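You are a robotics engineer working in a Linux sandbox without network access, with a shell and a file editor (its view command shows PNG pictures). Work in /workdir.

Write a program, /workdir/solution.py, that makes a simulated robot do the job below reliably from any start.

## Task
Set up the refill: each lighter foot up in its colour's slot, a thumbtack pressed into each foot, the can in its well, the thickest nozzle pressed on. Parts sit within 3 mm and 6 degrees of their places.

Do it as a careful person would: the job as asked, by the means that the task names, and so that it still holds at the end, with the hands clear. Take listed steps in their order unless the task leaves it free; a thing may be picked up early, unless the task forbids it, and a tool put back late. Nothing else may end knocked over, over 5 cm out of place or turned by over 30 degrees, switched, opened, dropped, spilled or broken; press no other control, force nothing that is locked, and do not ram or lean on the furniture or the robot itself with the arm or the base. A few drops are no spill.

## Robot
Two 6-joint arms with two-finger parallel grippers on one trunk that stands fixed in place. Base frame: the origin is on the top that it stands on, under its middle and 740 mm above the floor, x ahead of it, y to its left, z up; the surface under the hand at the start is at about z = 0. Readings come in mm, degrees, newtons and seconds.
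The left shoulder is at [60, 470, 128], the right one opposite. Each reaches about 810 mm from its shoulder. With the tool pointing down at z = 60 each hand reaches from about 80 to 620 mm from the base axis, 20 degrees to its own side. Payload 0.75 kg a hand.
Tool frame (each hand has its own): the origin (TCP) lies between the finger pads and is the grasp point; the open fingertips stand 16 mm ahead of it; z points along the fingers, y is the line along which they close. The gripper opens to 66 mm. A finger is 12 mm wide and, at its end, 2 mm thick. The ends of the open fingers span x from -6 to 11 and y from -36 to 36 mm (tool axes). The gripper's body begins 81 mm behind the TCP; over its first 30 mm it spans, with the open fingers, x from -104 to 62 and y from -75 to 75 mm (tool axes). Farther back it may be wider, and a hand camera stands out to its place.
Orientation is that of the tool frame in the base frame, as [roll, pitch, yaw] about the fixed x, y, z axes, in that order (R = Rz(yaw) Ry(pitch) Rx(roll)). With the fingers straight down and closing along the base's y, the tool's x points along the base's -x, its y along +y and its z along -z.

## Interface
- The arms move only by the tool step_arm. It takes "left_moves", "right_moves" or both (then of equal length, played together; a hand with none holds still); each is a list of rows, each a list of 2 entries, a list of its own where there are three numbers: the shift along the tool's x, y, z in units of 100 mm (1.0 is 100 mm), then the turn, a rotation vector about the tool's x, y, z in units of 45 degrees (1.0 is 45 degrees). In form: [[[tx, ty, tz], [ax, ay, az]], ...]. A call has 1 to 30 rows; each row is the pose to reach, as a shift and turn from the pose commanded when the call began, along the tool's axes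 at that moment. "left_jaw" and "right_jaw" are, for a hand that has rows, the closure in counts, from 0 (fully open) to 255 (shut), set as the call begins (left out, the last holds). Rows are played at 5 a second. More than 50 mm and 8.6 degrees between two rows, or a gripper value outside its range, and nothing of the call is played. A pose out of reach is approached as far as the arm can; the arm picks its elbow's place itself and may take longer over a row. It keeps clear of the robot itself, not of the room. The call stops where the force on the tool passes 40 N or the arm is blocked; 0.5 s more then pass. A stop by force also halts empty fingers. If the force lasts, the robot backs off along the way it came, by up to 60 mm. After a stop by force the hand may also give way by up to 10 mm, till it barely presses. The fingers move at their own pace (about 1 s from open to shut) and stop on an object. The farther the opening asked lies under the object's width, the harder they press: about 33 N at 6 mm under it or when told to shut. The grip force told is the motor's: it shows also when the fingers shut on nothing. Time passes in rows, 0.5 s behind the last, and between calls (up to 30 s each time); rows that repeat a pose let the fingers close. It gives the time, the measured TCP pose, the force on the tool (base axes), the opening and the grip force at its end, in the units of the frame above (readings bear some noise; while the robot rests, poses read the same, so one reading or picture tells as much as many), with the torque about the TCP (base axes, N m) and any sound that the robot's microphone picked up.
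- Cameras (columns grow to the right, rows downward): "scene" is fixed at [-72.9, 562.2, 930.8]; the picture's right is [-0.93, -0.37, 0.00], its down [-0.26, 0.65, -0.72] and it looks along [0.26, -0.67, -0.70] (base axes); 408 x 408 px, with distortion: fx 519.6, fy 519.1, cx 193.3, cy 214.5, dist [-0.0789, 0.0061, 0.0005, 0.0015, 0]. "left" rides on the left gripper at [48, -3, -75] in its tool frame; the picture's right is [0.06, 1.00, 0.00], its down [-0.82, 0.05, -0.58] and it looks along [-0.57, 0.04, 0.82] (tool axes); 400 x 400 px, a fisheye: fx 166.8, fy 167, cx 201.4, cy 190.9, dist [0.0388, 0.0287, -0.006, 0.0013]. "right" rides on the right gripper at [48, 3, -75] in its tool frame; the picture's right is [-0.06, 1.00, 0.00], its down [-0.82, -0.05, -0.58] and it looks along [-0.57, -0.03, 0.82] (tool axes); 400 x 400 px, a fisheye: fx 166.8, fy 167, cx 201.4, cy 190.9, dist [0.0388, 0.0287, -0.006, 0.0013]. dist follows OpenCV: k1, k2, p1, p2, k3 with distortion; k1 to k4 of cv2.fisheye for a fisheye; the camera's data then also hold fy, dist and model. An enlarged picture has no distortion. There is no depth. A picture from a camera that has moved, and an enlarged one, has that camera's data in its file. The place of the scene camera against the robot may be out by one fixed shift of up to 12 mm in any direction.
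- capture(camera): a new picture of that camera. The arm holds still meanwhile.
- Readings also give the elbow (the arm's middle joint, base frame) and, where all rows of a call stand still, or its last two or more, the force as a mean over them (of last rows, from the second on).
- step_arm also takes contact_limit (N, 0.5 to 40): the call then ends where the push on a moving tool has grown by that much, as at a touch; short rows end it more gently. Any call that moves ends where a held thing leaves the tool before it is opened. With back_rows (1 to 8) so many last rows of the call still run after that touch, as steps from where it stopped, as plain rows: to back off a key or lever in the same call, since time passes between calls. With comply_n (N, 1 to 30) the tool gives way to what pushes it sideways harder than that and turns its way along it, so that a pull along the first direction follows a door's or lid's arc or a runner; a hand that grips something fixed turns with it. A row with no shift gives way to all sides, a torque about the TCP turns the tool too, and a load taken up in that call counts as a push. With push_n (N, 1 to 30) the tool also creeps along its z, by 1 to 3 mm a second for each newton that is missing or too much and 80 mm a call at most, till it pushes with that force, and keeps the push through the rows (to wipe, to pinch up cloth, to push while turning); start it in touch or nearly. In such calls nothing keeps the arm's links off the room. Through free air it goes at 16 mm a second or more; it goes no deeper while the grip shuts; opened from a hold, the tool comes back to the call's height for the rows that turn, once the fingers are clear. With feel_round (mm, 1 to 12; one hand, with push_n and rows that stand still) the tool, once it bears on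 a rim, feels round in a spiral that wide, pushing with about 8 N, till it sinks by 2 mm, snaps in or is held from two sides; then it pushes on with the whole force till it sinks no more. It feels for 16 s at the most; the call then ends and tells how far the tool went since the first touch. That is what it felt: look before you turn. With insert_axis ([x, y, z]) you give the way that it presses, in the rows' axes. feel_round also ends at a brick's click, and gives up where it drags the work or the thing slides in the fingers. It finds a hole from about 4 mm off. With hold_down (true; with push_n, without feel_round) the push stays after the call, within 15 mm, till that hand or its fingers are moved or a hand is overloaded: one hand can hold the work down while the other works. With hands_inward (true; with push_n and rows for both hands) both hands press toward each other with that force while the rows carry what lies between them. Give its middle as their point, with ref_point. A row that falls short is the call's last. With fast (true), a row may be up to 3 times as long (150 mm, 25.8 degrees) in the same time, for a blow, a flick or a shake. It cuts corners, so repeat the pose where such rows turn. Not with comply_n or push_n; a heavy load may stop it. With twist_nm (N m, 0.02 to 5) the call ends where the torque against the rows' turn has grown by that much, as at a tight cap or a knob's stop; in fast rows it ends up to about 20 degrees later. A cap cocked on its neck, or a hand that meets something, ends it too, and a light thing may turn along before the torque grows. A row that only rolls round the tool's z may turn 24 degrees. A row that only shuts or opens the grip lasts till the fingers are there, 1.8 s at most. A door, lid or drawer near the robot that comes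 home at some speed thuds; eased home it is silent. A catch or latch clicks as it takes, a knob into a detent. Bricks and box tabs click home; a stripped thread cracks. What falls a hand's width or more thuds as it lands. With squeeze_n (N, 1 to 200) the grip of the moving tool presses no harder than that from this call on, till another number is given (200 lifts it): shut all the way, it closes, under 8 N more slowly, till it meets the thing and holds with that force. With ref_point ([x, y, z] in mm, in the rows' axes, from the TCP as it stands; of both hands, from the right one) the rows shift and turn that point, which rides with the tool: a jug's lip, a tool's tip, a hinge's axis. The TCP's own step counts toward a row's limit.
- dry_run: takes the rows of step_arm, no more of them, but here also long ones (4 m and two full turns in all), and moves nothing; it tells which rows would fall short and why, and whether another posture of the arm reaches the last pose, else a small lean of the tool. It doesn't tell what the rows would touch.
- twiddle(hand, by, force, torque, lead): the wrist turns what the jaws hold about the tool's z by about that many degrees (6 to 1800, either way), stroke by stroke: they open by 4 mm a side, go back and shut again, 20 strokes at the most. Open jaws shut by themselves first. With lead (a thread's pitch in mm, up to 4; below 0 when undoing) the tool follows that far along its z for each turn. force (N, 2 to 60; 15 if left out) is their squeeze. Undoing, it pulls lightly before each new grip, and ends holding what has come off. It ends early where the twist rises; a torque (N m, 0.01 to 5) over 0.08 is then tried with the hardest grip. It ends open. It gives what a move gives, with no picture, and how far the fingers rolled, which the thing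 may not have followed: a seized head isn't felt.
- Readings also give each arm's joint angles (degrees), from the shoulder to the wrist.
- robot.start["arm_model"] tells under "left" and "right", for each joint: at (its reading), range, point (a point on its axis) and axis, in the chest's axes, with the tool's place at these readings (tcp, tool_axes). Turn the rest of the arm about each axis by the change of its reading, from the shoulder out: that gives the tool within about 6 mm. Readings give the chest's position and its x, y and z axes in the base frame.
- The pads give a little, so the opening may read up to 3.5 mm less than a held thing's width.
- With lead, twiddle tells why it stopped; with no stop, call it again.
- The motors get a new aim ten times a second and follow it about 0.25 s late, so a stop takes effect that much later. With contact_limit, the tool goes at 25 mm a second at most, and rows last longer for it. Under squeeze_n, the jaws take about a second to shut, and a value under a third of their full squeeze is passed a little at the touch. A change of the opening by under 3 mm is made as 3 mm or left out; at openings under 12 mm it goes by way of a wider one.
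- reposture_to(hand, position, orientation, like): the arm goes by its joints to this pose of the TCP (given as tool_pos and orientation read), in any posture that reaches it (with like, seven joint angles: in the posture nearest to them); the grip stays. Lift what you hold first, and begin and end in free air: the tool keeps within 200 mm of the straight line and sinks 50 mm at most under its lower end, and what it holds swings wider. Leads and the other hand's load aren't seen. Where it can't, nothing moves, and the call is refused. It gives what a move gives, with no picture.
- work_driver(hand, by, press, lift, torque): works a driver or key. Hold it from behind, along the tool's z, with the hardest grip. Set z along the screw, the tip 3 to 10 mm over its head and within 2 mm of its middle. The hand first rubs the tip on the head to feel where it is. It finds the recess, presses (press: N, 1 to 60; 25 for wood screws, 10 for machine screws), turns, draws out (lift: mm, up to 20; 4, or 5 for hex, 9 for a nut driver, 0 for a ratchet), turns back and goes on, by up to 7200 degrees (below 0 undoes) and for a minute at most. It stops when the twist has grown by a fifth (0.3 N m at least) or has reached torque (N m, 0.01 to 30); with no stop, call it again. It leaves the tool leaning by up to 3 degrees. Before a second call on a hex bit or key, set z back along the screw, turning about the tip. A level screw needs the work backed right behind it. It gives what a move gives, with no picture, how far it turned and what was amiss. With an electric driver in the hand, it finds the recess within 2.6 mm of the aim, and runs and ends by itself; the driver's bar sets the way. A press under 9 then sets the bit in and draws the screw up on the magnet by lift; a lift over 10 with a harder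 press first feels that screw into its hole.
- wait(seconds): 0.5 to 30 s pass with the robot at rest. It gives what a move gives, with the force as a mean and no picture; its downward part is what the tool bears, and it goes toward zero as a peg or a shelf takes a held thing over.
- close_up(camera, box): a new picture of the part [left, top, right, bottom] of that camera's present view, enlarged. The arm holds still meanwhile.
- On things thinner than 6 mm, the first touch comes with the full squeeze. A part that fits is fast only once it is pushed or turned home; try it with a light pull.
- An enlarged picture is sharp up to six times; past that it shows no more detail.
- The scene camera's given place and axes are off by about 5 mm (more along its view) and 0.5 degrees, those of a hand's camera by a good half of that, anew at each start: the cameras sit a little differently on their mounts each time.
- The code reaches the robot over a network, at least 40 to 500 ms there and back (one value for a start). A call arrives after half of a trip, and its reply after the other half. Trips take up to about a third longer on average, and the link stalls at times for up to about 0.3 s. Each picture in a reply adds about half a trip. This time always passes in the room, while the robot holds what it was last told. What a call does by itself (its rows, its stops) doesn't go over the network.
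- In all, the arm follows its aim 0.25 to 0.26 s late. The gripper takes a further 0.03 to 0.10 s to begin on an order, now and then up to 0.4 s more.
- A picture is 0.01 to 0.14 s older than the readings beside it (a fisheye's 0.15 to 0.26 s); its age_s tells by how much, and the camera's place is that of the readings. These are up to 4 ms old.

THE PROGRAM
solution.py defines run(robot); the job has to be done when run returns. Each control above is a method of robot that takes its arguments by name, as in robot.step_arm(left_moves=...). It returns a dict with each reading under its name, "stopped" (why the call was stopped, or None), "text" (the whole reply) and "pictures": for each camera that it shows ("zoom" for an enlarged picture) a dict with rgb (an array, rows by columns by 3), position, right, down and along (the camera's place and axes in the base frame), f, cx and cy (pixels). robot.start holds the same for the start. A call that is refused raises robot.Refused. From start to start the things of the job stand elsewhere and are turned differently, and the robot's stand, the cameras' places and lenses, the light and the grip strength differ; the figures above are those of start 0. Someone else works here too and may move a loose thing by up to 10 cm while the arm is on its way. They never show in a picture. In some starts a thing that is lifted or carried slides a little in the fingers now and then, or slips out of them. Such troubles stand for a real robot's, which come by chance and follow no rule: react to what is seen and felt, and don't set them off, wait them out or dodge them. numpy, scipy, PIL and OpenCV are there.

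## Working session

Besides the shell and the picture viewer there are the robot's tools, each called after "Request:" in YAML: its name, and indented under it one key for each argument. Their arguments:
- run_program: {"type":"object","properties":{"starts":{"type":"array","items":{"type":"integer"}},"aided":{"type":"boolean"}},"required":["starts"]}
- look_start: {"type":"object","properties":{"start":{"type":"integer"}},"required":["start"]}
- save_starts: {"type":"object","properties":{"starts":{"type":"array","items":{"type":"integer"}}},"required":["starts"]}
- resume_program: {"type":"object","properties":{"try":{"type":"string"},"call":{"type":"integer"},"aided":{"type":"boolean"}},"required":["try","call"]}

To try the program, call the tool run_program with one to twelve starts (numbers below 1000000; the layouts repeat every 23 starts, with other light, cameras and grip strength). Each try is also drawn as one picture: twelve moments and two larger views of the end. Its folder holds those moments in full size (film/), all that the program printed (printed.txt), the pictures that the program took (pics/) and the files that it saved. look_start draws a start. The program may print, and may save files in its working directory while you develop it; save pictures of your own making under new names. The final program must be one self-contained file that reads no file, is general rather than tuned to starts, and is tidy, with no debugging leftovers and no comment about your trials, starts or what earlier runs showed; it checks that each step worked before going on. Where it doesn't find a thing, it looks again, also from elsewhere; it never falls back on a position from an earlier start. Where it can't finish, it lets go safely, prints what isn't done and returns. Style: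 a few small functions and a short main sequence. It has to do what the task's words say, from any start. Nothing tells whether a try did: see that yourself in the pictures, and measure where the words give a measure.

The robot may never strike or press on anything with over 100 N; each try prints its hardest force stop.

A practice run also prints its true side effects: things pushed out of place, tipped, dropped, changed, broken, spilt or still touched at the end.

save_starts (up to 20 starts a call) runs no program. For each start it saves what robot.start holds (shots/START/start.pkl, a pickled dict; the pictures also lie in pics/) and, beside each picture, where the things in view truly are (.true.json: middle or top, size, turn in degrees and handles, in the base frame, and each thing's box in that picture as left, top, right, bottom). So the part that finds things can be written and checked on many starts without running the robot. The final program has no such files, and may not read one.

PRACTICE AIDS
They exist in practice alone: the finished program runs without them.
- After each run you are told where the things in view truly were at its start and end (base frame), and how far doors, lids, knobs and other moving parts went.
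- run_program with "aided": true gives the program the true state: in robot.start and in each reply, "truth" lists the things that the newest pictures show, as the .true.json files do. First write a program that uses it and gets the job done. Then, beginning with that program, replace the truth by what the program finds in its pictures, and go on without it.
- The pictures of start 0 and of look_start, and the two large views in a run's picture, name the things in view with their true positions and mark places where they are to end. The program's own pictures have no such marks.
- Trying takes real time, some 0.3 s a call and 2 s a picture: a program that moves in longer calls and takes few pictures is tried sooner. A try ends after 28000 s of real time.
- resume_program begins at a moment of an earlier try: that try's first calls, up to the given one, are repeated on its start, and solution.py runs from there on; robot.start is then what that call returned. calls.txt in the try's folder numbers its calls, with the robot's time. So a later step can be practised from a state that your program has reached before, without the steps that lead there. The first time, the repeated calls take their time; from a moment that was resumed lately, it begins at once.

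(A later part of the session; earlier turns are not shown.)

```bash
cd /workdir && cat src/a_base* src/b_view* src/c_hand* src/d_rack* src/e_shape*
```

```text
"""Sets up the lighter refill: lighters, thumbtacks, gas can and nozzle.

Both arms first calibrate themselves by looking at the rack. The hand cameras then find the loose parts. The right
hand carries each part to its place, while the left hand's camera watches from the side. Every part is pushed home and
looked at again before the next one is fetched. Lengths are in mm, angles in degrees, forces in N.
"""
import contextlib
import functools
import itertools
from typing import NamedTuple

import cv2
import numpy as np
from scipy.ndimage import binary_fill_holes, gaussian_filter1d, map_coordinates
from scipy.optimize import least_squares
from scipy.spatial.transform import Rotation

X, Y, UP = np.eye(3)


class Trouble(Exception):
    """A step did not work."""


class NoWay(Trouble):
    """A hand has no free way to its goal."""


# ---------------------------------------------------------------- poses (4 x 4; mm, degrees)

def pose(place=(0, 0, 0), turn=(0, 0, 0)):
    result = np.eye(4)
    result[:3, :3] = cv2.Rodrigues(np.radians(np.array(turn, float)))[0]
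    result[:3, 3] = place
    return result


def inverse(frame):
    return np.linalg.inv(frame)


def carry(frame, points):
    return np.asarray(points, float) @ frame[:3, :3].T + frame[:3, 3]


def gap(start, goal):
    """Shift and turn (base axes) that lead from one pose to another."""
    turn = Rotation.from_matrix(goal[:3, :3] @ start[:3, :3].T).as_rotvec(degrees=True)
    return np.r_[goal[:3, 3] - start[:3, 3], turn]


def moved(frame, shift, turn=(0, 0, 0)):
    result = pose(turn=turn) @ frame
    result[:3, 3] = frame[:3, 3] + shift
    return result


def raised(frame, floor):
    return moved(frame, max(0, floor - frame[2, 3]) * UP)


def backed(tool, distance):
    """The tool drawn back, midway between straight up and along its fingers."""
    return moved(tool, distance * (UP - tool[:3, 2]) / 2)


def tool_pose(place, heading=0, lean=0, roll=0):
    """Fingers down, then leaning toward the heading; at roll 0 the camera is on the low side."""
    return pose(place, heading * UP) @ pose(turn=(180 - lean) * Y) @ pose(turn=roll * UP)


def bearing(vector):
    return np.degrees(np.arctan2(vector[1], vector[0]))


def length(vector):
    return np.linalg.norm(vector, axis=-1)


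# ---------------------------------------------------------------- pictures

class View:
    """An enlarged picture and the pose of its camera."""

    def __init__(self, picture, camera):
        self.rgb, self.camera, self.covers = picture["rgb"], camera, []  # covers: convex things to be disregarded
        self.lens = np.array([[picture["f"], 0, picture["cx"]], [0, picture["f"], picture["cy"]], [0, 0, 1]])

    def pixels(self, points, camera=None):
        seen = carry(inverse(self.camera if camera is None else camera), points) @ self.lens.T
        return seen[..., :2] / np.maximum(seen[..., 2:], 1)

    def rays(self, pixels):
        ways = np.insert(np.asarray(pixels, float), 2, 1, -1) @ inverse(self.lens).T @ self.camera[:3, :3].T
        return ways / length(ways)[..., None]

    def on_level(self, pixels, z):
        ways, eye = self.rays(pixels), self.camera[:3, 3]
        return eye + ways * (z - eye[2]) / np.minimum(ways[..., 2:], -1e-3)

    def holds(self, points, margin=2):
        return (np.abs(self.pixels(points) - len(self.rgb) / 2) < len(self.rgb) / 2 - margin).all(-1)

    def in_front(self, piece):
        """So much of a convex piece as is well in front of the camera."""
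        def far(points):
            return carry(inverse(self.camera), points)[:, 2] > 20
        return piece if far(piece).all() else skin([piece])[far(skin([piece]))]

    def painted(self, pieces, grow=0):
        image = np.zeros(self.rgb.shape[:2], np.uint8)
        for piece in filter(len, map(self.in_front, pieces)):
            cv2.fillConvexPoly(image, cv2.convexHull((self.pixels(piece) * 16).astype(np.int32)), 1, shift=4)
        return cv2.dilate(image, np.ones((2 * grow + 1,) * 2)) > 0

    def hidden(self):
        return self.painted(self.covers, 3)

    def shown(self, frame, pairs, hidden=False):
        """Those pairs of points of the frame that are in the picture and not hidden."""
        pairs = pairs[self.holds(carry(frame, pairs[:, 0]), 4)]
        column, row = self.pixels(carry(frame, pairs[:, 0])).round().astype(int).T
        return pairs[~(self.hidden() | hidden)[row, column]]

    def sample(self, pixels):
        return np.stack([map_coordinates(plane, [pixels[..., 1], pixels[..., 0]], float, order=1, mode="nearest")
                         for plane in self.rgb.transpose(2, 0, 1)], -1)


def nearest_edges(view, pixels, normals, reach):
    """The strongest step of colour within reach of each pixel, along its normal."""
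    steps = np.arange(-reach - 2, reach + 2.1, 0.5)
    colours = view.sample(pixels[:, None] + normals[:, None] * steps[:, None])
    slope = length(gaussian_filter1d(colours, 1.5, axis=1, order=1))
    best = np.argmax((slope * np.exp(-0.5 * (steps / reach) ** 2))[:, 4:-4], 1) + 4
    before, peak, after = (slope[np.arange(len(best)), best + k] for k in (-1, 0, 1))
    offset = steps[best] + 0.25 * np.clip((before - after) / (before - 2 * peak + after - 1e-9), -1, 1)
    return pixels + normals * offset[:, None], peak > 2


def softened(misses, slack):
    """Misses as they count in a fit: those far beyond the slack count for little."""
    return slack * np.sign(misses) * np.sqrt(np.log1p((misses / slack) ** 2))


def fit_pose(views, frame, spread, match, reaches):
    """Moves the frame, by about the spread at most, onto what the views show. match(view, frame, reach) gives points
    and a function that tells how far their pixels are off. Of two cameras, the first may shift along its line of sight
    and the second up or down, till they agree. Gives the pose, its covariance and the share of points on their mark."""
    gives = [views[0].camera[:3, 2], UP] if len(views) == 2 else [np.zeros(3)]
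    values, spread = np.zeros(8), np.maximum([*spread, 0, 0], 1e-3)

    def placed(v, index):
        return moved(frame, v[:3] - v[6 + index] * gives[index], v[3:6])
    for reach in reaches:
        spread[6:] = 2 if reach < reaches[0] else 1e-3
        matches = [match(view, placed(values, index), reach) for index, view in enumerate(views)]

        def misses(v):
            return np.concatenate([off(views[index].pixels(carry(placed(v, index), points)))
                                   for index, (points, off) in enumerate(matches)])

        def costs(step):
            return np.r_[softened(misses(values + step * spread), reach / 6), values / spread + step]
        fit = least_squares(costs, 0 * values, ftol=1e-4, max_nfev=15)
        values = values + fit.x * spread
    hits, doubt = np.abs(misses(values)) < 0.7, inverse(fit.jac.T @ fit.jac) * np.outer(spread, spread)
    for view, give, shift in zip(views, gives, values[6:]):
        view.camera = moved(view.camera, shift * give)
    return moved(frame, values[:3], values[3:6]), doubt[:6, :6], hits.sum() / max(len(hits), 1)


def normals_of(ends):
    normals = (ends[..., 1, :] - ends[..., 0, :])[..., ::-1] * [1, -1]
    return normals / length(normals)[..., None]


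def fit_edges(views, frame, spread, outlines, reaches):
    """Moves outlines(view, frame), pairs of points close together on a thing's edges, onto the pictures' edges."""
    def match(view, at, reach):
        pairs = outlines(view, at)
        ends = view.pixels(carry(at, pairs))
        normals = normals_of(ends)
        edges, clear = nearest_edges(view, ends[:, 0], normals, reach)
        clear &= view.holds(carry(at, pairs[:, 0]), reach + 2)
        return pairs[:, 0], lambda pixels: np.where(clear, ((pixels - edges) * normals).sum(1), 1)
    return fit_pose(views, frame, spread, match, reaches)


def edge_strength(view, pairs):
    """The mean step of colour across the pairs of points."""
    ends = view.pixels(pairs)
    across = normals_of(ends) * max(1.5, 0.5 / view.scale)
    steps = length(view.sample(ends[..., 0, :] + across) - view.sample(ends[..., 0, :] - across))
    return np.minimum(steps, 40).sum(-1) / max(steps.shape[-1], 1)


def polygon_edges(corners, step, closed=True):
    corners = np.array(corners, float)
    pairs = []
    for start, end in zip(corners, np.roll(corners, -1, 0)[:None if closed else -1]):
        count = max(2, int(length(end - start) / step))
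        shares = (np.arange(count)[:, None, None] + [[0.5], [0.51]]) / count
        pairs.append(start + shares * (end - start))
    return np.concatenate(pairs)


def rectangle(x, y, z, dx, dy):
    return [(x + a * dx / 2, y + b * dy / 2, z) for a, b in ((-1, -1), (1, -1), (1, 1), (-1, 1))]


# Hue range (degrees) and least saturation, once the table is made grey.
HUES = {"red": (335, 375, 0.5), "yellow": (38, 62, 0.5), "purple": (245, 305, 0.3),
        "blue": (185, 230, 0.3), "green": (80, 175, 0.25), "wood": (12, 39, 0.3)}


def coloured(view, name):
    hue, saturation, value = cv2.split(cv2.cvtColor((view.rgb / view.grey).astype(np.float32), cv2.COLOR_RGB2HSV))
    low, high, least = HUES[name]
    return ((hue - low) % 360 < high - low) & (saturation > least) & (value > 0.03)


def blobs(view, mask, z, least, most):
    """Outlines, laid on the level z, of the mask's whole patches with an area (mm²) in the range."""
    contours = cv2.findContours(mask.astype(np.uint8), cv2.RETR_EXTERNAL, cv2.CHAIN_APPROX_NONE)[0]
    outlines = [view.on_level(c[:, 0], z) for c in contours if len(c) > 8 and 0 < c.min() and c.max() < len(mask) - 1]
    return [o for o in outlines if least < cv2.contourArea(o[:, :2].astype(np.float32)) < most]


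# ---------------------------------------------------------------- arms

JOINTS = [0, 1, 3, 4, 5, 6]
CAMERA_PLACE = {"left": (47.5, -2.9, -75.1), "right": (47.55, 2.85, -75.2)}
# What the readings don't tell: joint zeros, sag under gravity, the camera's seat.
FAULT_SPREAD = np.array([0.5, 1, 1, 3, 3, 3] + [1e-3, 1, 1, 1, 1, 1e-3] + [2.5] * 3 + [0.3] * 3)
PLAY = np.array([0.75, 1.8, 1.05, 1.5, 1.5, 1.8])  # enough to take up each joint's friction
SHOULDER = (60, -470, 0)  # the foot of the right arm
PARKED = {"left": (395, 470, 260), "right": (320, -420, 300)}
OPEN_AIR = {"right": (-90, -60, 220), "left": (-90, 260, 220)}
TRAVEL_Z = 190
SIGHT = np.array([-0.2, 0, 0.9797])  # clear of the fingers and near the middle of the lens


def camera_pose(picture):
    result = pose(picture["position"])
    result[:3, :3] = Rotation.from_matrix(np.c_[picture["right"], picture["down"], picture["along"]]).as_matrix()
    return result


class Hand:
    """One arm with its gripper and camera. Its poses are true ones: readings put right by self.faults."""

    def __init__(self, robot, side):
        self.robot, self.side, self.reply, self.sounds = robot, side, robot.start, []
        model = robot.start["arm_model"][side]
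        self.zero, self.limits, axes, points = (np.array(model[k])[JOINTS] for k in ("at", "range", "axis", "point"))
        self.axes = axes / length(axes)[:, None]
        self.home = self.read_pose()
        self.points = points + self.home[:3, 3] - model["tcp"]
        self.base, self.grey, self.resting = np.eye(4), None, True
        self.part = self.grasp = self.held = None  # the part that it holds, how it took it, its pose in the tool frame
        self.fisheye = robot.start["pictures"][side]
        self.mount = inverse(self.home) @ camera_pose(self.fisheye)
        self.picture_shift = self.home[:3, :3] @ (self.mount[:3, 3] - CAMERA_PLACE[side])
        self.mount[:3, 3] = CAMERA_PLACE[side]
        self.faults = np.zeros(len(FAULT_SPREAD))

    def call(self, control, **arguments):
        self.reply = getattr(self.robot, control)(**arguments)
        self.sounds += [self.reply["heard"]] if self.reply.get("heard") else []
        return self.reply

    def read(self, name):
        return np.array(self.reply[f"{self.side}_{name}"])

    def read_pose(self):
        return pose(self.read("tool_pos"), Rotation.from_euler("xyz", self.read("orientation"), True).as_rotvec(True))

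    def joints(self):
        return self.read("joint angles")[JOINTS]

    def chain(self, joints):
        """The tool's pose, and its shift and turn for a degree of each joint."""
        frame, axes, points = np.eye(4), [], []
        for axis, point, angle in zip(self.axes, self.points, joints - self.zero):
            axes.append(frame[:3, :3] @ axis)
            points.append(carry(frame, point))
            frame = frame @ pose(point, axis * angle) @ pose(-point)
        tool = frame @ self.home
        return tool, np.c_[np.radians(np.cross(axes, tool[:3, 3] - points)), axes].T

    def correction(self, joints, faults=None):
        """Takes a pose as it is read to the true one, both in the robot's base frame."""
        faults = self.faults if faults is None else faults
        tool, rates = self.chain(joints)
        weight = -(rates[2] + np.cross(rates[3:].T, -100 * np.radians(tool[:3, 2]))[:, 2]) / np.radians(300)
        return self.chain(joints + faults[:6] + faults[6:12] * weight)[0] @ inverse(tool)

    def seat(self, faults=None):
        """The camera's true pose in the tool frame."""
        faults = self.faults if faults is None else faults
        return moved(self.mount, faults[12:15], faults[15:])

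    def where(self):
        return self.base @ self.correction(self.joints()) @ self.read_pose()

    def solve(self, goal, spare=8):
        """Joint angles that bring the tool to the goal with degrees to spare, wrist and elbow bent; else None."""
        goal = inverse(self.base) @ goal
        wrist = carry(goal, [0, 0, -200]) - self.points[1]
        joints = np.array([bearing(wrist) * self.axes[0, 2], 0, 90, 0, 80, 0])
        for _ in range(40):
            tool, rates = self.chain(joints)
            miss = gap(tool, goal)
            if length(miss) < 0.05:
                break
            step = np.linalg.solve(rates.T @ rates + 1e-3 * np.eye(6), rates.T @ miss)
            joints += step * min(1, 25 / np.abs(step).max())
        else:
            return None
        if joints[4] < 0:
            joints[3:] = joints[3] + 180, -joints[4], joints[5] + 180
        joints = (joints + 180) % 360 - 180
        lowest = np.maximum(self.limits[:, 0], [-180, -180, 36, -180, 14, -180])
        return joints if np.all((lowest + spare < joints) & (joints < self.limits[:, 1] - spare)) else None

    def reaches(self, goal):
        return all(self.solve(tool) is not None for tool in (goal, raised(goal, TRAVEL_Z)))

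    def admits(self, goal):
        """Whether the robot finds that the arm keeps clear of its body at the goal, with some room to spare."""
        inward = (carry(self.base, self.points[0]) - goal[:3, 3]) * [1, 1, 0]
        step = gap(self.where(), moved(goal, 20 * inward / length(inward) - 6 * UP))
        return "no clear posture" not in self.robot.dry_run(**self.rows([step]))["text"]
< truncated lines 335-440 >
...=3, insert_axis=(-self.read_pose()[2, :3]).tolist())

    def wait(self, seconds):
        self.call("wait", seconds=seconds)

    def jaws(self, opening):
        if abs(opening - self.read("width")) > 1:
            self.play([np.zeros(6)] * 3, **{f"{self.side}_jaw": int(np.clip(255 * (1 - opening / 66), 0, 255))})

    def grip(self, gently):
        """Shuts the fingers with their whole force, perhaps gently at first."""
        for squeeze in (6, 200, 200, 200)[not gently:]:
            self.play([np.zeros(6)] * 6, squeeze_n=squeeze, **{f"{self.side}_jaw": 255})
            if squeeze == 200 and self.read("gripper_force") > 15:
                break

    def facing(self, point, distance, tool):
        """The pose, turned like the tool, whose camera has the point at that distance."""
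        return moved(tool, point - tool[:3, 3]) @ pose(-distance * SIGHT - self.mount[:3, 3])

    def look(self, point, radius):
        """An enlarged picture of what lies within the radius of the point."""
        eye, lens = carry(inverse(self.where() @ self.seat()), point), self.fisheye
        angle = np.arctan2(length(eye[:2]), eye[2])
        reach = lens["f"] * angle * np.polyval(np.r_[lens["dist"][::-1], 1], angle ** 2)
        offset = min(reach, 140) * eye[:2] / length(eye[:2])
        widest = (np.sqrt(2 * 180 ** 2 - np.ptp(np.abs(offset)) ** 2) - np.abs(offset).sum()) / 2
        half = np.clip(lens["f"] * np.arctan2(radius, length(eye)), 25, widest)
        middle = offset + [lens["cx"], lens["cy"]]
        box = np.r_[middle - half, middle + half].tolist()
        picture = self.robot.close_up(camera=self.side, box=box)["pictures"]["zoom"]
        read = moved(camera_pose(picture), -self.picture_shift) @ inverse(self.mount)
        view = View(picture, self.base @ self.correction(self.joints()) @ read @ self.seat())
        view.joints, view.read, view.scale = self.joints(), read, length(eye) / picture["f"]
        view.grey = table_grey(view) if self.grey is None else self.grey
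        view.covers = [carry(self.where(), finger) for finger in fingers(self.read("width"))]
        return view


def eased(way, pace):
    """Shares of a way, row by row, that start and end gently."""
    rows = int(2 + max(length(way[:3]) / 24, length(way[3:]) / 4.5) / pace)
    return (1 - np.cos(np.pi * np.arange(1, rows + 1) / rows)) / 2


# ---------------------------------------------------------------- the rack, and calibration on it
# From here on the origin lies on the table under the rack's middle, x away from the robot, y to the left.

RACK_TOP, RACK_FLOOR = 36, 6
PATCH_X, SLOT_X, SLOT_YS, WELL = -22, 6, (-10, 40, 90), (0, -75)
COLOURS = ("red", "yellow", "purple")
PATCH_EDGES = np.concatenate([polygon_edges(rectangle(PATCH_X, y, RACK_TOP + 0.5, 18, 28), 3) for y in SLOT_YS])
RACK_EDGES = np.concatenate([PATCH_EDGES, polygon_edges(rectangle(-0.1, 0, RACK_TOP, 71.7, 229.5), 5),
                             polygon_edges(rectangle(-110.1, 0, 14, 29.8, 249.6), 8)])


def table_grey(view):
    pixels = view.rgb.reshape(-1, 3).astype(float)
    dull = (np.ptp(pixels, axis=1) < 0.35 * pixels.max(1)) & (pixels.max(1) > 60)
    return np.median(pixels[dull], 0)


def patch_rows(view):
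    """Poses of the rack that would explain three coloured patches in a row."""
    spots = [[o.mean(0) for o in blobs(view, coloured(view, c), RACK_TOP, 280, 750)] for c in COLOURS]
    for row in itertools.product(*spots):
        left, middle, right = sorted(row, key=lambda spot: -spot[1])
        if abs(length(left - right) - 100) < 14 and length(left + right - 2 * middle) < 10:
            yield pose(middle, (bearing(left - right) - 90) * UP) @ pose((-PATCH_X, -SLOT_YS[1], -RACK_TOP))


def sight_rack(view, guesses):
    """The rack's pose as this view has it, with a weight for its six values; None if it isn't seen well."""
    best, best_share = None, 0.6
    for rack in guesses:
        for edges, tilt, reaches in ((PATCH_EDGES, 0.7, (8, 6, 4)), (RACK_EDGES, 4, (8, 6, 4, 3, 2))):
            rack, doubt, share = fit_edges([view], rack, [20, 20, 20, tilt, tilt, 4], lambda *_: edges, reaches)
        if share > best_share:
            doubt += np.diag([0.25, 0.25, 0.25, 0.05, 0.05, 0.05]) ** 2
            best, best_share = (rack, inverse(np.linalg.cholesky(doubt))), share
    return best


def calibrate(hand, sightings):
    """Finds the arm's faults and its base's pose that agree best with its sightings of the rack."""
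    spread = np.r_[FAULT_SPREAD, 50, 50, 0.5, 1]

    def base(v):
        return pose(v[-4:-1], v[-1] * UP)

    def misses(v):
        for view, seen, weight in sightings:
            camera = base(v) @ hand.correction(view.joints, v[:-4]) @ view.read @ hand.seat(v[:-4])
            yield from weight @ gap(np.eye(4), camera @ seen)
    usual = np.r_[0 * hand.faults, hand.base[:2, 3], 0, 0]
    now = np.r_[hand.faults, hand.base[:3, 3], bearing(hand.base[:, 0])]
    values = least_squares(lambda v: np.r_[list(misses(v)), (v - usual) / spread], now,
                           x_scale=spread, loss="soft_l1", f_scale=2, ftol=1e-4).x
    hand.faults, hand.base = values[:-4], base(values)


def slot_colours(views):
    """The colours of the patches beside the slots."""
    @functools.cache
    def shown(colour, y):
        patch = rectangle(PATCH_X, y, RACK_TOP, 14, 24)
        return sum(np.sum(coloured(view, colour) & view.painted([patch])) for view in views)
    return max(itertools.permutations(COLOURS), key=lambda order: sum(map(shown, order, SLOT_YS)))


FIRST_LOOK = (330, -170, 0)  # the middle of the bench in the robot's frame: the first, wide looks for the rack go here
# Heading, lean, roll and distance of the looks at the rack.
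RACK_LOOKS = {
    "right": [(0, -10, 0, 290), (0, 0, 60, 290), (0, 0, 100, 280), (45, 20, 130, 290), (60, 40, 60, 300),
              (60, 20, 0, 270), (90, 25, -40, 280), (45, 20, -120, 280), (0, 0, -50, 280), (-30, 25, -30, 280),
              (-60, 20, 30, 280), (0, 15, 0, 260), (0, 38, 0, 300)],
    "left": [(-80, 35, 0, 310), (-80, 40, 60, 320), (-50, 35, 0, 310), (-40, 45, 40, 350), (-80, 35, -60, 310),
             (-90, 45, 0, 340), (-80, 50, -130, 330), (-110, 45, 0, 360)]}


def learn_arm(hand):
    """Looks at the rack from many sides and calibrates the arm on it."""
    middle, sightings = np.array([-30, 0, 30]), []
    for heading, lean, roll, distance in RACK_LOOKS[hand.side]:
        goal = hand.facing(middle, distance, tool_pose(middle, heading, lean, roll))
        if not hand.reaches(goal):
            continue
        with contextlib.suppress(NoWay):
            hand.cross(goal, TRAVEL_Z)
        hand.wait(1)
        view = hand.look(middle, 130 if sightings else 220)
        found = sight_rack(view, [np.eye(4), *patch_rows(view)])
        if found:
            sightings.append((view, inverse(view.camera) @ found[0], found[1]))
            calibrate(hand, sightings)
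    if len(sightings) < 4:
        raise Trouble(f"the {hand.side} hand doesn't see the rack")
    hand.grey = np.median([view.grey for view, _, _ in sightings], 0)


# ---------------------------------------------------------------- shapes, and fitting them to pictures
# A shape is a list of convex pieces. A part's z points up once it is in its place.

def turned(*pieces, flat=1.0):
    """A solid of revolution from pieces of (height, radius), flattened along x."""
    angles = np.linspace(0, 2 * np.pi, 32, endpoint=False)
    return [np.concatenate([np.c_[flat * r * np.cos(angles), r * np.sin(angles), np.full(32, z)] for z, r in piece])
            for piece in pieces]


def block(low, high):
    return np.array(list(itertools.product(*zip(low, high))), float)


LIGHTER = turned([(0, 12.0), (-1, 12.4), (-70, 12.4)], flat=0.555)
TACK = turned([(0, 4.45), (0.8, 4.45), (2.3, 3.6), (3.7, 2.3)], [(3.7, 2.3), (9.8, 2)],
              [(9.8, 2), (10.4, 3), (11.4, 3.65), (12.1, 3.65), (12.9, 3.2), (13.1, 1.5)])
PIN = turned([(0, 0.55), (-7.6, 0.55), (-9, 0.05)])
NOZZLE = turned([(0, 3.7), (0.6, 3.8), (3.2, 3.65), (4.6, 2.65)], [(4.6, 2.65), (10.8, 2.55), (13, 1.7)])
CAN = turned([(-125.3, 19.3), (-12.6, 19.3)])
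CAN_TOP = turned([(-12.6, 19.6), (-9.5, 19.6)], [(-9.5, 17.5), (-2.3, 12.5)], [(-2.3, 13.55), (0, 13.55)],
                 [(0, 1.4), (12.1, 1.4)])
ON_TABLE = (10, 10, 0, 0, 0, 30)  # the spread of a thing that can only slide and turn on its support


def silhouette(view, frame, shape, bare=()):
    """Pairs of points close together on the shape's outline, as far as the view shows it beside the bare pieces."""
    def hull_of(piece):
        return piece[cv2.convexHull(view.pixels(carry(frame, piece)).astype(np.float32), returnPoints=False)[:, 0]]
    pairs = np.concatenate([polygon_edges(hull, np.ptp(hull, axis=0).max() / 30) for hull in map(hull_of, shape)])
    inner = cv2.erode(view.painted([carry(frame, piece) for piece in shape]).astype(np.uint8), np.ones((5, 5))) > 0
    return view.shown(frame, pairs, inner | view.painted([carry(frame, piece) for piece in bare], 1))


def outline_distances(mask):
    """How far each pixel lies outside the mask's outline; below zero inside."""
    outside, inside = (cv2.distanceTransform(side.astype(np.uint8), cv2.DIST_L2, 5) for side in (~mask, mask))
    return outside.clip(0, 400) - inside.clip(0, 400)


def fit_masks(views, masks, kind, frame, spread):
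    """Moves the outline of the kind's coloured part onto the masks' outlines."""
    fields = dict(zip(views, map(outline_distances, masks)))

    def match(view, at, _):
        return (silhouette(view, at, kind.shape, kind.bare)[:, 0],
                lambda pixels: map_coordinates(fields[view], pixels.T[::-1], float, 1, "nearest") / 8)
    return fit_pose(views, frame, spread, match, (15, 6, 2.2, 1.1))[0]


def dark_outline(view, kind, frame):
    """The share of the kind's outline along which the view is darker inside than outside."""
    ends = view.pixels(carry(frame, silhouette(view, frame, kind.shape)))
    across = normals_of(ends) * max(1.5, 0.7 / view.scale)
    outside, inside = (view.sample(ends[:, 0] + side * across).mean(-1) + 1 for side in (1, -1))
    return np.sum(outside > 1.25 * inside) / max(len(ends), 20)


def agreement(views, masks, kind, frame):
    """How well the kind's coloured part in this frame agrees with the masks (0 to 1).
    Highlights leave gaps in the black nozzle's mask, so its outline counts as well."""
    shared, joint = 0, 1
    pieces, bare = ([carry(frame, piece) for piece in shape] for shape in (kind.shape, kind.bare))
    for view, mask in zip(views, masks):
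        inside, near, shown = view.painted(pieces), view.painted(pieces, 12), ~(view.hidden() | view.painted(bare))
        shared += np.sum(inside & mask & shown)
        joint += np.sum((inside | mask & near) & shown)
    outline = np.mean([dark_outline(view, kind, frame) for view in views]) if kind is NOZZLES else 0
    return max(shared / joint, (shared / joint + outline) / 2)


def fit_silhouette(views, kind, frame, spread, reaches):
    """Moves the kind's outline onto the edges in the views."""
    return fit_edges(views, frame, spread, lambda view, at: silhouette(view, at, kind.shape + kind.bare), reaches)[0]


def find_pin(views, masks, kind, frame):
    """Fits a held thumbtack to the first view, tipped in several ways, and slides it along that view's ray
    till its pin lies on a thin streak in the second."""
    (front, side), fits = views, []
    for tip in (0, -17, 17, -32, 32):
        tipped = frame @ pose(6.5 * UP, tip * Y) @ pose(-6.5 * UP)
        guess = fit_masks([front], masks, kind, tipped, (1.5, 1, 1.5, 1.5, 1.5, 0))
        ray = guess[:3, 3] - front.camera[:3, 3]
        shifts = np.arange(-6, 6, 0.15)[:, None] * ray / length(ray)
        pins = carry(guess, np.linspace(-7.5, -3, 14)[:, None] * UP) + shifts[:, None]
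        left, middle, right = (side.sample(side.pixels(pins + across * side.camera[:3, 0])) for across in (-1, 0, 1))
        contrast = np.sqrt(((middle - left) * (middle - right)).sum(-1).clip(0))
        streak = gaussian_filter1d(np.percentile(contrast, 35, axis=1), 2)
        guess = moved(guess, shifts[np.argmax(streak)] * (streak.max() > 8))
        fits.append((agreement(views, masks, kind, guess) + min(streak.max(), 25) / 300 - 0.03 * (tip != 0), guess))
    return max(fits, key=lambda fit: fit[0])[1]


def mask_of(view, colour):
    """Where the view shows the colour, without specks and without the holes that highlights and labels leave."""
    if colour == "black":
        value = cv2.GaussianBlur((view.rgb / view.grey).max(2), (0, 0), 0.8)
        around = cv2.morphologyEx(value, cv2.MORPH_CLOSE, np.ones((max(21, int(10 / view.scale) | 1),) * 2))
        mask = value < np.clip(0.45 * around, 0.24, 0.45)
    else:
        mask = cv2.morphologyEx(coloured(view, colour).astype(np.uint8), cv2.MORPH_CLOSE, np.ones((3, 3))) > 0
    mask = cv2.morphologyEx((mask & ~view.hidden()).astype(np.uint8), cv2.MORPH_OPEN, np.ones((3, 3)))
    if colour == "blue" and mask.any():
        cv2.fillConvexPoly(mask, cv2.convexHull(cv2.findNonZero(mask)), 1)
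    return binary_fill_holes(mask)


def lying(place, heading, dip=0):
    """A part on its side, with its lower end toward the heading and raised by dip."""
    return pose(place, heading * UP) @ pose(turn=-(90 + dip) * Y) @ pose(turn=180 * UP)


def can_edges(view, frame):
    """The rims and the stem of the can's top, as far as they face this view."""
    front = bearing(carry(inverse(frame), view.camera[:3, 3]))
    rims = []
    for radius, z, span in ((19.6, -9.5, 90), (17.5, -9.5, 90), (19.6, -12.6, 55), (13.55, 0, 175),
                            (10.9, 0, 175), (13.55, -2.3, 55), (4.85, 0, 100), (1.4, 12.1, 160)):
        angles = np.radians(front + np.linspace(-span, span, 8 + int(radius * span / 90)))[:, None] + [0, 0.01]
        rims.append(np.stack([radius * np.cos(angles), radius * np.sin(angles), np.full(angles.shape, z)], -1))
    sides = [carry(pose(turn=front * UP), polygon_edges([(0, y, 1.7), (0, y, 10.7)], 1.2, False)) for y in (1.4, -1.4)]
    return view.shown(frame, np.concatenate(rims + sides))


def fit_can(views, frame, spread):
    """Searches round the frame for the can's top, each view at its own best height.
    Gives its pose and the share of its rims that is on an edge."""
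    shifts = np.stack(np.meshgrid(*(np.arange(-2 * reach, 2 * reach + 0.5) for reach in spread[:3]), indexing="ij"), -1)
    strengths = [edge_strength(view, carry(frame, can_edges(view, frame)) + shifts[..., None, None, :])
                 - 0.02 * length(shifts) for view in views]
    best = np.unravel_index(np.argmax(sum(strength.max(2) for strength in strengths)), shifts.shape[:2])
    found = [shifts[best][np.argmax(strength[best])] for strength in strengths]
    views[-1].camera = moved(views[-1].camera, found[0] - found[-1])
    return fit_edges(views, moved(frame, found[0]), (*spread[:3], 0, 0, 0), can_edges, (5, 3, 2, 2))[::2]
```

```bash
cd /workdir && sed -n 95,215p src/c_hand*; cat src/f_room* src/g_find*
```

```text
            joints[3:] = joints[3] + 180, -joints[4], joints[5] + 180
        joints = (joints + 180) % 360 - 180
        lowest = np.maximum(self.limits[:, 0], [-180, -180, 36, -180, 14, -180])
        return joints if np.all((lowest + spare < joints) & (joints < self.limits[:, 1] - spare)) else None

    def reaches(self, goal):
        return all(self.solve(tool) is not None for tool in (goal, raised(goal, TRAVEL_Z)))

    def admits(self, goal):
        """Whether the robot finds that the arm keeps clear of its body at the goal, with some room to spare."""
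        inward = (carry(self.base, self.points[0]) - goal[:3, 3]) * [1, 1, 0]
        step = gap(self.where(), moved(goal, 20 * inward / length(inward) - 6 * UP))
        return "no clear posture" not in self.robot.dry_run(**self.rows([step]))["text"]

    def rows(self, steps):
        """Shifts and turns (base axes), each counted from where the hand is now, as the robot takes them."""
        axes = (self.base @ self.read_pose())[:3, :3]
        return {f"{self.side}_moves": [[(s[:3] @ axes / 100).tolist(), (s[3:] @ axes / 45).tolist()] for s in steps]}

    def play(self, steps, **options):
        stopped = self.call("step_arm", **self.rows(steps), **options)["stopped"]
        if stopped and "left the tool" in stopped:
            raise Trouble(f"the {self.side} hand has lost its hold")
        return stopped

    def follow(self, path):
        for first in range(0, len(path), 24):
            here, stretch = self.where() if first == 0 else path[first - 1], path[first:first + 24]
            if self.play([gap(here, tool) for tool in stretch]):
                raise Trouble(f"the {self.side} arm was stopped: {self.reply['stopped']}")
            if "out of reach" in self.reply["text"] and length(gap(self.where(), stretch[-1])[:3]) > 40:
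                raise NoWay(f"the {self.side} arm falls short of {stretch[-1][:3, 3].round()}")

    def move(self, goal, pace=1.0):
        """Goes straight to the goal."""
        here = self.where()
        way = gap(here, goal)
        self.follow([moved(here, s * way[:3], s * way[3:]) for s in eased(way, pace)])

    def route(self, goal, floor, start=None):
        """Poses that lead by the joints from the start, or else from here, to the goal, raised to the floor."""
        start, first = (self.where(), self.joints()) if start is None else (start, self.solve(start, 1))
        last = self.solve(goal, 1)
        if last is None:
            raise NoWay(f"the {self.side} arm can't reach {goal[:3, 3].round()}")
        coarse = [self.base @ self.chain(joints)[0] for joints in np.linspace(first, last, 9)]
        way = sum(np.abs(gap(a, b)) for a, b in zip(coarse, coarse[1:]))
        ends = gap(coarse[0], start), gap(coarse[-1], goal)
        path = []
        for share in eased(way, 1.0):
            rest = (1 - share) * ends[0] + share * ends[1]
            tool = self.base @ self.chain(first + share * (last - first))[0]
            path.append(raised(moved(tool, rest[:3], rest[3:]), floor))
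        return path

    def draw_in(self):
        """Bends an outstretched arm by its joints, for along a line its elbow might bend the wrong way."""
        joints = self.read("joint angles")
        joints += (65 - joints[3]) * np.array([0, -0.66, 0, 1, 0, -0.34, 0])
        tool = self.chain(joints[JOINTS])[0]
        self.call("reposture_to", hand=self.side, position=tool[:3, 3].tolist(), like=joints.tolist(),
                  orientation=Rotation.from_matrix(tool[:3, :3]).as_euler("xyz", True).tolist())

    def rise(self, floor):
        """Goes straight up to the floor, or else a little toward the open air."""
        try:
            self.move(raised(self.where(), floor))
        except NoWay:
            aside = (OPEN_AIR[self.side] - self.where()[:3, 3]) * [1, 1, 0]
            self.move(moved(raised(self.where(), floor), 30 * aside / length(aside)))

    def cross(self, goal, floor):
        """Rises to the floor and crosses at that height or more, till it is over the goal."""
        if self.read("joint angles")[3] < 28:
            self.draw_in()
        if self.where()[2, 3] < floor:
            self.rise(floor)
        self.follow(self.route(goal, floor))

    def parked(self):
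        return self.base @ tool_pose(PARKED[self.side])

    def close_in(self, goal, tolerance, tip=(0, 0, 0), tries=6):
        """Comes down to the goal again and again, every joint moving one way so that its friction is the same
        each time, till the tip (tool frame) is within the tolerance of its place."""
        way = gap(self.where(), goal)
        if length(way[:3]) > 10 or length(way[3:]) > 3:
            self.move(moved(goal, 6 * UP), 0.6)
        rates = self.chain(self.joints())[1]
        back = -rates @ (np.copysign(PLAY, np.linalg.solve(rates, np.r_[-UP, 0, 0, 0]))) + np.r_[4 * UP, 0, 0, 0]
        for attempt in range(tries):
            way = gap(self.where(), goal) * (1 if attempt < 2 else 0.6)
            self.play([(way + back) * share for share in (0.3, 0.7, 1)]
                      + [way + back * share ** 2 for share in np.linspace(1, 0, 17)])
            miss = carry(goal, tip) - carry(self.where(), tip)
            if length(miss * [1, 1, 0.5]) < tolerance:
                break

    def push(self, goal, force):
        """Goes down to the goal and beyond, till it meets the force or something snaps home. Gives the height left."""
        rest = np.clip(self.read("contact_force")[2], 0, 5)
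        for _ in range(40):
            way = gap(self.where(), goal)
            step = np.r_[way[:2] / 2 * (length(way[:2]) > 0.7), np.clip(way[2] / 4, -5, -1.5), 0, 0, 0]
            stopped = self.play([step / 2, step]) or self.reply.get("heard")
            if stopped or self.read("contact_force")[2] - rest > force or gap(self.where(), goal)[2] > 4:
                break
        return -gap(self.where(), goal)[2]

    def ease_off(self):
        """Takes back what it still presses down with."""
        for _ in range(12):
            if self.read("contact_force")[2] < 7:
                break
            self.play([np.r_[self.read("contact_force")[2] / 8 * UP, 0, 0, 0]] * 2)

    def feel_in(self, force):
        """Feels round for the way in, pushing down with the force."""
        self.play([np.zeros(6)] * 5, push_n=force, feel_round=3, insert_axis=(-self.read_pose()[2, :3]).tolist())

    def wait(self, seconds):


# ---------------------------------------------------------------- room to move

class Box:
    """An obstacle: a box in a frame, with rounded edges."""

    def __init__(self, low, high, frame=np.eye(4), rounding=0):
        self.corners, self.rounding = carry(frame, block(low, high)), rounding
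        self.into = inverse(frame @ pose(np.add(low, high) / 2))
        self.half = np.subtract(high, low) / 2 - rounding

    def distance(self, points):
        beyond = np.abs(carry(self.into, points)) - self.half
        return length(np.maximum(beyond, 0)) + np.minimum(beyond.max(-1), 0) - self.rounding


TABLE = Box((-900, -900, -99), (900, 900, -5))
RACK = [Box((-36, -115, -20), (36, 115, RACK_TOP)),  # the block with the slots and the well
        Box((-125, -125, -20), (-95, 125, 14))]  # the strip for the nozzles
BRACKETS = Box((-10, -134, -20), (10, 134, 2))
OTHER_NOZZLES = Box((-115, -110, 0), (-105, -20, 28))
NEXT_BENCH = [Box((-250, 395, -20), (400, 900, 175)), Box((140, 270, -20), (400, 900, 270))]
ANYWHERE = Box((-330, -400, -20), (140, 330, 145))  # where the can may stand while it hasn't been found
GRIPPER_BODY = [block((-40, -76, -105), (30, 76, -75)), block((30, -22, -97), (62, 22, -73)),
                block((-104, -25, -120), (-40, 25, -88)), block((-118, -25, -140), (-40, 25, -120)),
                block((-38, -38, -240), (38, 38, -105))]


def post(frame, radius, height):
    """An eight-sided post."""
    return [Box((-radius, -0.42 * radius, -20), (radius, 0.42 * radius, height), frame @ pose(turn=turn * UP))
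            for turn in (0, 45, 90, 135)]


def fingers(opening):
    """The two fingers in the tool frame."""
    finger = np.array([(x, y, z) for z, xs, ys in ((16.7, (-1.2, 8.9), (0, 1.4)), (-25, (-21, 20), (3.8, 23)),
                                                   (-50, (-28, 28), (6, 28))) for x in xs for y in ys])
    return [(finger + opening / 2 * Y) * [1, side, 1] for side in (1, -1)]


def skin(pieces, shares=(0, 0.05, 0.12, 0.22, 0.35, 0.5, 0.67, 0.84, 1)):
    """Points along the lines between each piece's corners."""
    lines = np.array([pair for piece in pieces for pair in itertools.combinations(piece, 2)])
    return np.concatenate([lines[:, 0] + share * (lines[:, 1] - lines[:, 0]) for share in shares])


@functools.cache
def gripper(opening):
    tips = [finger[first:first + 8] for finger in fingers(opening) for first in (0, 4)]
    return np.unique(skin(tips + GRIPPER_BODY).round(1), axis=0)


def rooms(tool, points, obstacles):
    """The room that points of the tool frame have to each obstacle, less a margin that grows from the fingertips."""
    margins = 0.08 * length(points - [4, 0, 12])
    points = carry(tool, points)
    return np.array([(box.distance(points) - margins).min() for box in obstacles])


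def room(tool, points, obstacles):
    return rooms(tool, points, obstacles).min()


def lack(spare, wanted):
    return np.sum(np.maximum(wanted - spare, 0) ** 2)


def in_well(points):
    return length(points[..., :2] - WELL) < 23


def in_sight(eye, point, obstacles):
    ray = np.linspace(eye, point, 60)[:-2]
    blocked = np.any([box.distance(ray) < 0 for box in obstacles], 0)
    return not np.any(blocked & ~(in_well(point) & (length(ray[:, :2] - point[:2]) < 6)))


def best_floor(hand, start, goal, obstacles, points):
    """The lowest height at which the hand can cross to the goal with ease, and the rooms that it then has."""
    ends, spares = (hand.where() if start is None else start, goal), {}
    for floor in range(70, 340, 30):
        if floor > TRAVEL_Z and any(hand.solve(raised(end, floor), -5) is None for end in ends):
            break
        path = hand.route(goal, floor, start)
        spares[floor] = np.min([rooms(tool, points, obstacles) for tool in path[::2] + path[-1:]], 0)
        if spares[floor].min() > 15:
            break
    return min(spares.items(), key=lambda item: lack(item[1], 15) + item[0] / 10)


def ways(hand, goal):
    """Rows of stops that lead to the goal: directly, or by the open air, where there is room to turn."""
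    air, direct = OPEN_AIR[hand.side], hand.route(goal, 0)
    first, middle, last = (moved(tool, share * (air - tool[:3, 3]))
                           for tool, share in ((direct[0], 1), (direct[len(direct) // 2], 0.5), (goal, 1)))
    return [[*stops, goal] for stops in ((), (first, last), (first,), (last,), (middle,))
            if all(hand.solve(stop) is not None for stop in stops)]


def travel(hand, goal, obstacles, points):
    """Goes up, across and down to the goal. The way needn't have more room than its ends have."""
    at_start, at_goal = (rooms(end, points, obstacles) for end in (hand.where(), goal))
    wanted, plans = np.minimum(at_start, at_goal).clip(None, 9) - 1, []
    for stops in ways(hand, goal):
        floors, spares = zip(*(best_floor(hand, *leg, obstacles, points) for leg in zip([None, *stops], stops)))
        plans.append((np.min(spares, 0), zip(stops, floors)))
        if lack(plans[-1][0], wanted) < 1:
            break
    spare, legs = min(plans, key=lambda plan: lack(plan[0], wanted))
    if np.any(spare < at_start.clip(None, 0) - 3):
        raise NoWay(f"the {hand.side} hand has no free way to {goal[:3, 3].round()}")
    for stop, floor in legs:
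        hand.cross(stop, floor)
    hand.move(goal)


def viewpoint(hand, point, distance, obstacles, slant):
    """A free pose from which the hand's camera sees the point, about so many degrees from straight above."""
    here, points = hand.where(), gripper(66)
    goals = [hand.facing(point, distance, tool_pose(point, heading, lean, roll)) for heading in range(0, 360, 30)
             for lean in (0, 12, 25, 40) for roll in (0, 90, 180, 270) if lean or not roll]

    def cost(goal):
        return abs(np.degrees(np.arccos(-goal[2, :3] @ SIGHT)) - slant) + 0.1 * length(gap(here, goal)[3:])
    for goal in sorted(goals, key=cost):
        if (in_sight(carry(goal, hand.mount[:3, 3]), point, obstacles) and room(goal, points, obstacles) > 15
                and hand.reaches(goal)):
            return goal
    return None


# ---------------------------------------------------------------- the parts, and finding them in a picture

class Kind(NamedTuple):
    name: str
    shape: list  # its coloured part
    bare: list  # its other pieces
    ends: tuple  # lowest and highest z of all of it
    half: tuple  # half its size along x and y
    rest: tuple  # lying: the height of its origin, and how far its lower end is raised (degrees)
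    metal: tuple  # the z range of its metal end
    leans: tuple  # how far the tool leans to pick it up standing, the best first
    grip: float  # the z at which it is gripped
    widths: tuple  # what the opening may read when it is held
    entry: float  # how deep it goes into its place
    leeway: float  # how exactly it has to be aimed
    swivel: float  # how far it may turn in the fingers
    near: float  # the distance for a close look


LIGHTERS = Kind("lighter", LIGHTER, [], ends=(-81, 0), half=(6.9, 12.4), rest=(6.9, 0), metal=(-80, -72),
                leans=(), grip=-16, widths=(20, 28), entry=30, leeway=0.9, swivel=12, near=190)
TACKS = Kind("thumbtack", TACK, PIN, ends=(-9, 13.1), half=(4.5, 4.5), rest=(4.45, 4), metal=(),
             leans=(), grip=7.5, widths=(2.5, 23.1), entry=9, leeway=0.6, swivel=12, near=150)
NOZZLES = Kind("nozzle", NOZZLE, [], ends=(0, 13), half=(3.8, 3.8), rest=(3.8, 11), metal=(),
               leans=(0, 15, 30, 42), grip=10.5, widths=(2, 14), entry=6, leeway=0.4, swivel=0.2, near=150)
CANS = Kind("can", CAN, CAN_TOP, ends=(-127.3, 12.1), half=(19.6, 19.6), rest=(19.6, 0), metal=(-5, 10),
            leans=(0, 20), grip=-26, widths=(34, 42), entry=30, leeway=0.8, swivel=12, near=260)


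class Part:
    """A part that belongs at a place in the frame of its base: another part, or else the rack."""

    def __init__(self, kind, colour, place, base=None):
        self.kind, self.colour, self.place, self.base = kind, colour, place, base
        self.frame, self.hints, self.laid_at = None, [], []  # where it is, where it may be, where it has been laid
        self.seated, self.done, self.tries = False, False, 0

    @property
    def name(self):
        return f"{self.colour} {self.kind.name}" + (f" on the {self.base.name}" if self.base else "")

    def goal(self):
        return pose(carry(self.base.frame, self.place) if self.base else self.place)

    def middle(self, frame=None):
        return carry(self.frame if frame is None else frame, np.mean(self.kind.ends) * UP)

    def centre(self, frame):
        """The middle of its coloured part."""
        heights = np.vstack(self.kind.shape)[:, 2]
        return carry(frame, (heights.min() + heights.max()) / 2 * UP)

    def level(self, frame):
        """The height of what it rests on."""
        if standing(frame):
            return frame[2, 3] + self.kind.ends[0]
        return carry(frame, np.vstack(self.kind.shape))[:, 2].min()

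    def box(self, frame=None, grow=0):
        half, (low, high) = np.add(self.kind.half, grow), self.kind.ends
        return Box((*-half, low - grow), (*half, high + grow), self.frame if frame is None else frame, 0.5 * half[0])


def standing(frame):
    return frame[2, 2] > 0.7


def level_under(view, pixel):
    """The height of the surface that the view shows at the pixel."""
    if in_well(view.on_level(pixel, RACK_TOP)):
        return RACK_FLOOR
    for box in (*RACK, BRACKETS):
        top = box.corners[:, 2].max()
        if box.distance(view.on_level(pixel, top + 4) - 5 * UP) < 0:
            return top
    return 0


def metal_end(view, kind, frame):
    """How busy the picture is where the part's metal end would be."""
    grid = np.array([(kind.half[0] * np.sign(frame[2, 0]) / 2, y, z)
                     for y in np.linspace(-0.8, 0.8, 12) * kind.half[1] for z in np.linspace(*kind.metal, 6)])
    return length(np.diff(view.sample(view.pixels(carry(frame, grid))).reshape(12, 6, 3), axis=0)).mean()


def fit_patch(view, mask, kind, frame, spread=ON_TABLE):
    frame = fit_masks([view], [mask], kind, frame, spread)
    return frame, agreement([view], [mask], kind, frame)


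def fit_outline(view, mask, kind, pixels):
    """The pose in which a part of that kind best explains a patch of the mask, with its score."""
    level, (height, dip) = level_under(view, pixels.mean(0)), kind.rest
    outline = view.on_level(pixels, level + height)
    centre, along = outline.mean(0), np.linalg.svd(outline - outline.mean(0), full_matrices=False)[2][0]
    middle = np.mean([extreme(np.vstack(kind.shape)[:, 2]) for extreme in (min, max)])
    guesses = [lying(centre, bearing(way), dip) @ pose(-middle * UP) for way in (along, -along)]
    fits = [fit_patch(view, mask, kind, moved(guess, (level + height - guess[2, 3]) * UP)) for guess in guesses]
    fits = [max(fits, key=lambda fit: metal_end(view, kind, fit[0]) if kind.metal else fit[1])]
    if kind.leans or kind is TACKS:  # it may stand; a thumbtack on its head
        turn, above = (180, kind.ends[1] - middle) if kind is TACKS else (0, middle - kind.ends[0])
        guess = pose(view.on_level(pixels.mean(0), level + above), turn * X) @ pose(-middle * UP)
        fits.append(fit_patch(view, mask, kind, guess, (above, above, 0, 0, 0, 0)))
    return max(fits, key=lambda fit: fit[1])


def spot(view, part):
    """Poses, each with its score, in which the view may show the part."""
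    kind, mask = part.kind, mask_of(view, part.colour)
    if kind is CANS:
        return [fit_outline(view, mask, kind, np.argwhere(mask)[:, ::-1])] if mask.sum() > 200 else []
    area = np.ptp(np.vstack(kind.shape)[:, 2]) * 2 * kind.half[1]
    outlines = blobs(view, mask, kind.half[0], 0.15 * area, 2.5 * area)
    return [fit_outline(view, mask, kind, view.pixels(outline)) for outline in outlines]


def leaflet_box(frame, half_width):
    """The leaflet, which leans back from its lower edge at the frame."""
    return Box((0, -half_width, 0), (120, half_width, 300), frame @ pose(turn=27 * Y))


def find_leaflet(views):
    """The leaflet's lower edge is the long straight step from the table up to its brighter paper."""
    xs, ys = np.arange(45, 260, 2.0), np.arange(-420, 360, 10.0)
    points = np.stack(np.meshgrid(xs, ys, [0], indexing="ij"), -1)[:, :, 0]
    total, count = np.zeros((2, *points.shape[:2]))
    for view in views:
        hidden = view.painted(view.covers, 10).astype(np.uint8)
        seen = view.holds(points, 6) & (cv2.remap(hidden, view.pixels(points).astype(np.float32), None, 0) == 0)
        far, near = (view.sample(view.pixels(points + 3 * side * X)).mean(-1) + 1 for side in (1, -1))
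        total += seen * np.clip(np.log(far / near), -0.3, 0.3)
        count += seen
    steps, edges = total / np.maximum(count, 1), []
    for x, turn in itertools.product(xs, range(-25, 26)):
        line = x - ys * np.tan(np.radians(turn))
        sums = np.convolve(map_coordinates(steps, [(line - xs[0]) / 2, range(len(ys))], order=1), np.ones(42), "same")
        edges.append((sums.max(), line[sums.argmax()], ys[sums.argmax()] - 5, turn))
    strength, x, y, turn = max(edges)
    return leaflet_box(pose((x - 2, y, 0), turn * UP), 222) if strength > 4 else None


def find_clutter(views, known):
    """Boxes round the wooden things that don't belong to the job."""
    boxes = []
    for view in views:
        mask = mask_of(view, "wood") & ~view.painted([box.corners for box in known], 6)
        for outline in blobs(view, mask, 12, 2100, 20000):
            middle, size, turn = cv2.minAreaRect(outline[:, :2].astype(np.float32))
            half = np.divide(size, 2)
            boxes.append(Box((*-half, -20), (*half, 38), pose((*middle, 0), turn * UP)))
    return boxes
```

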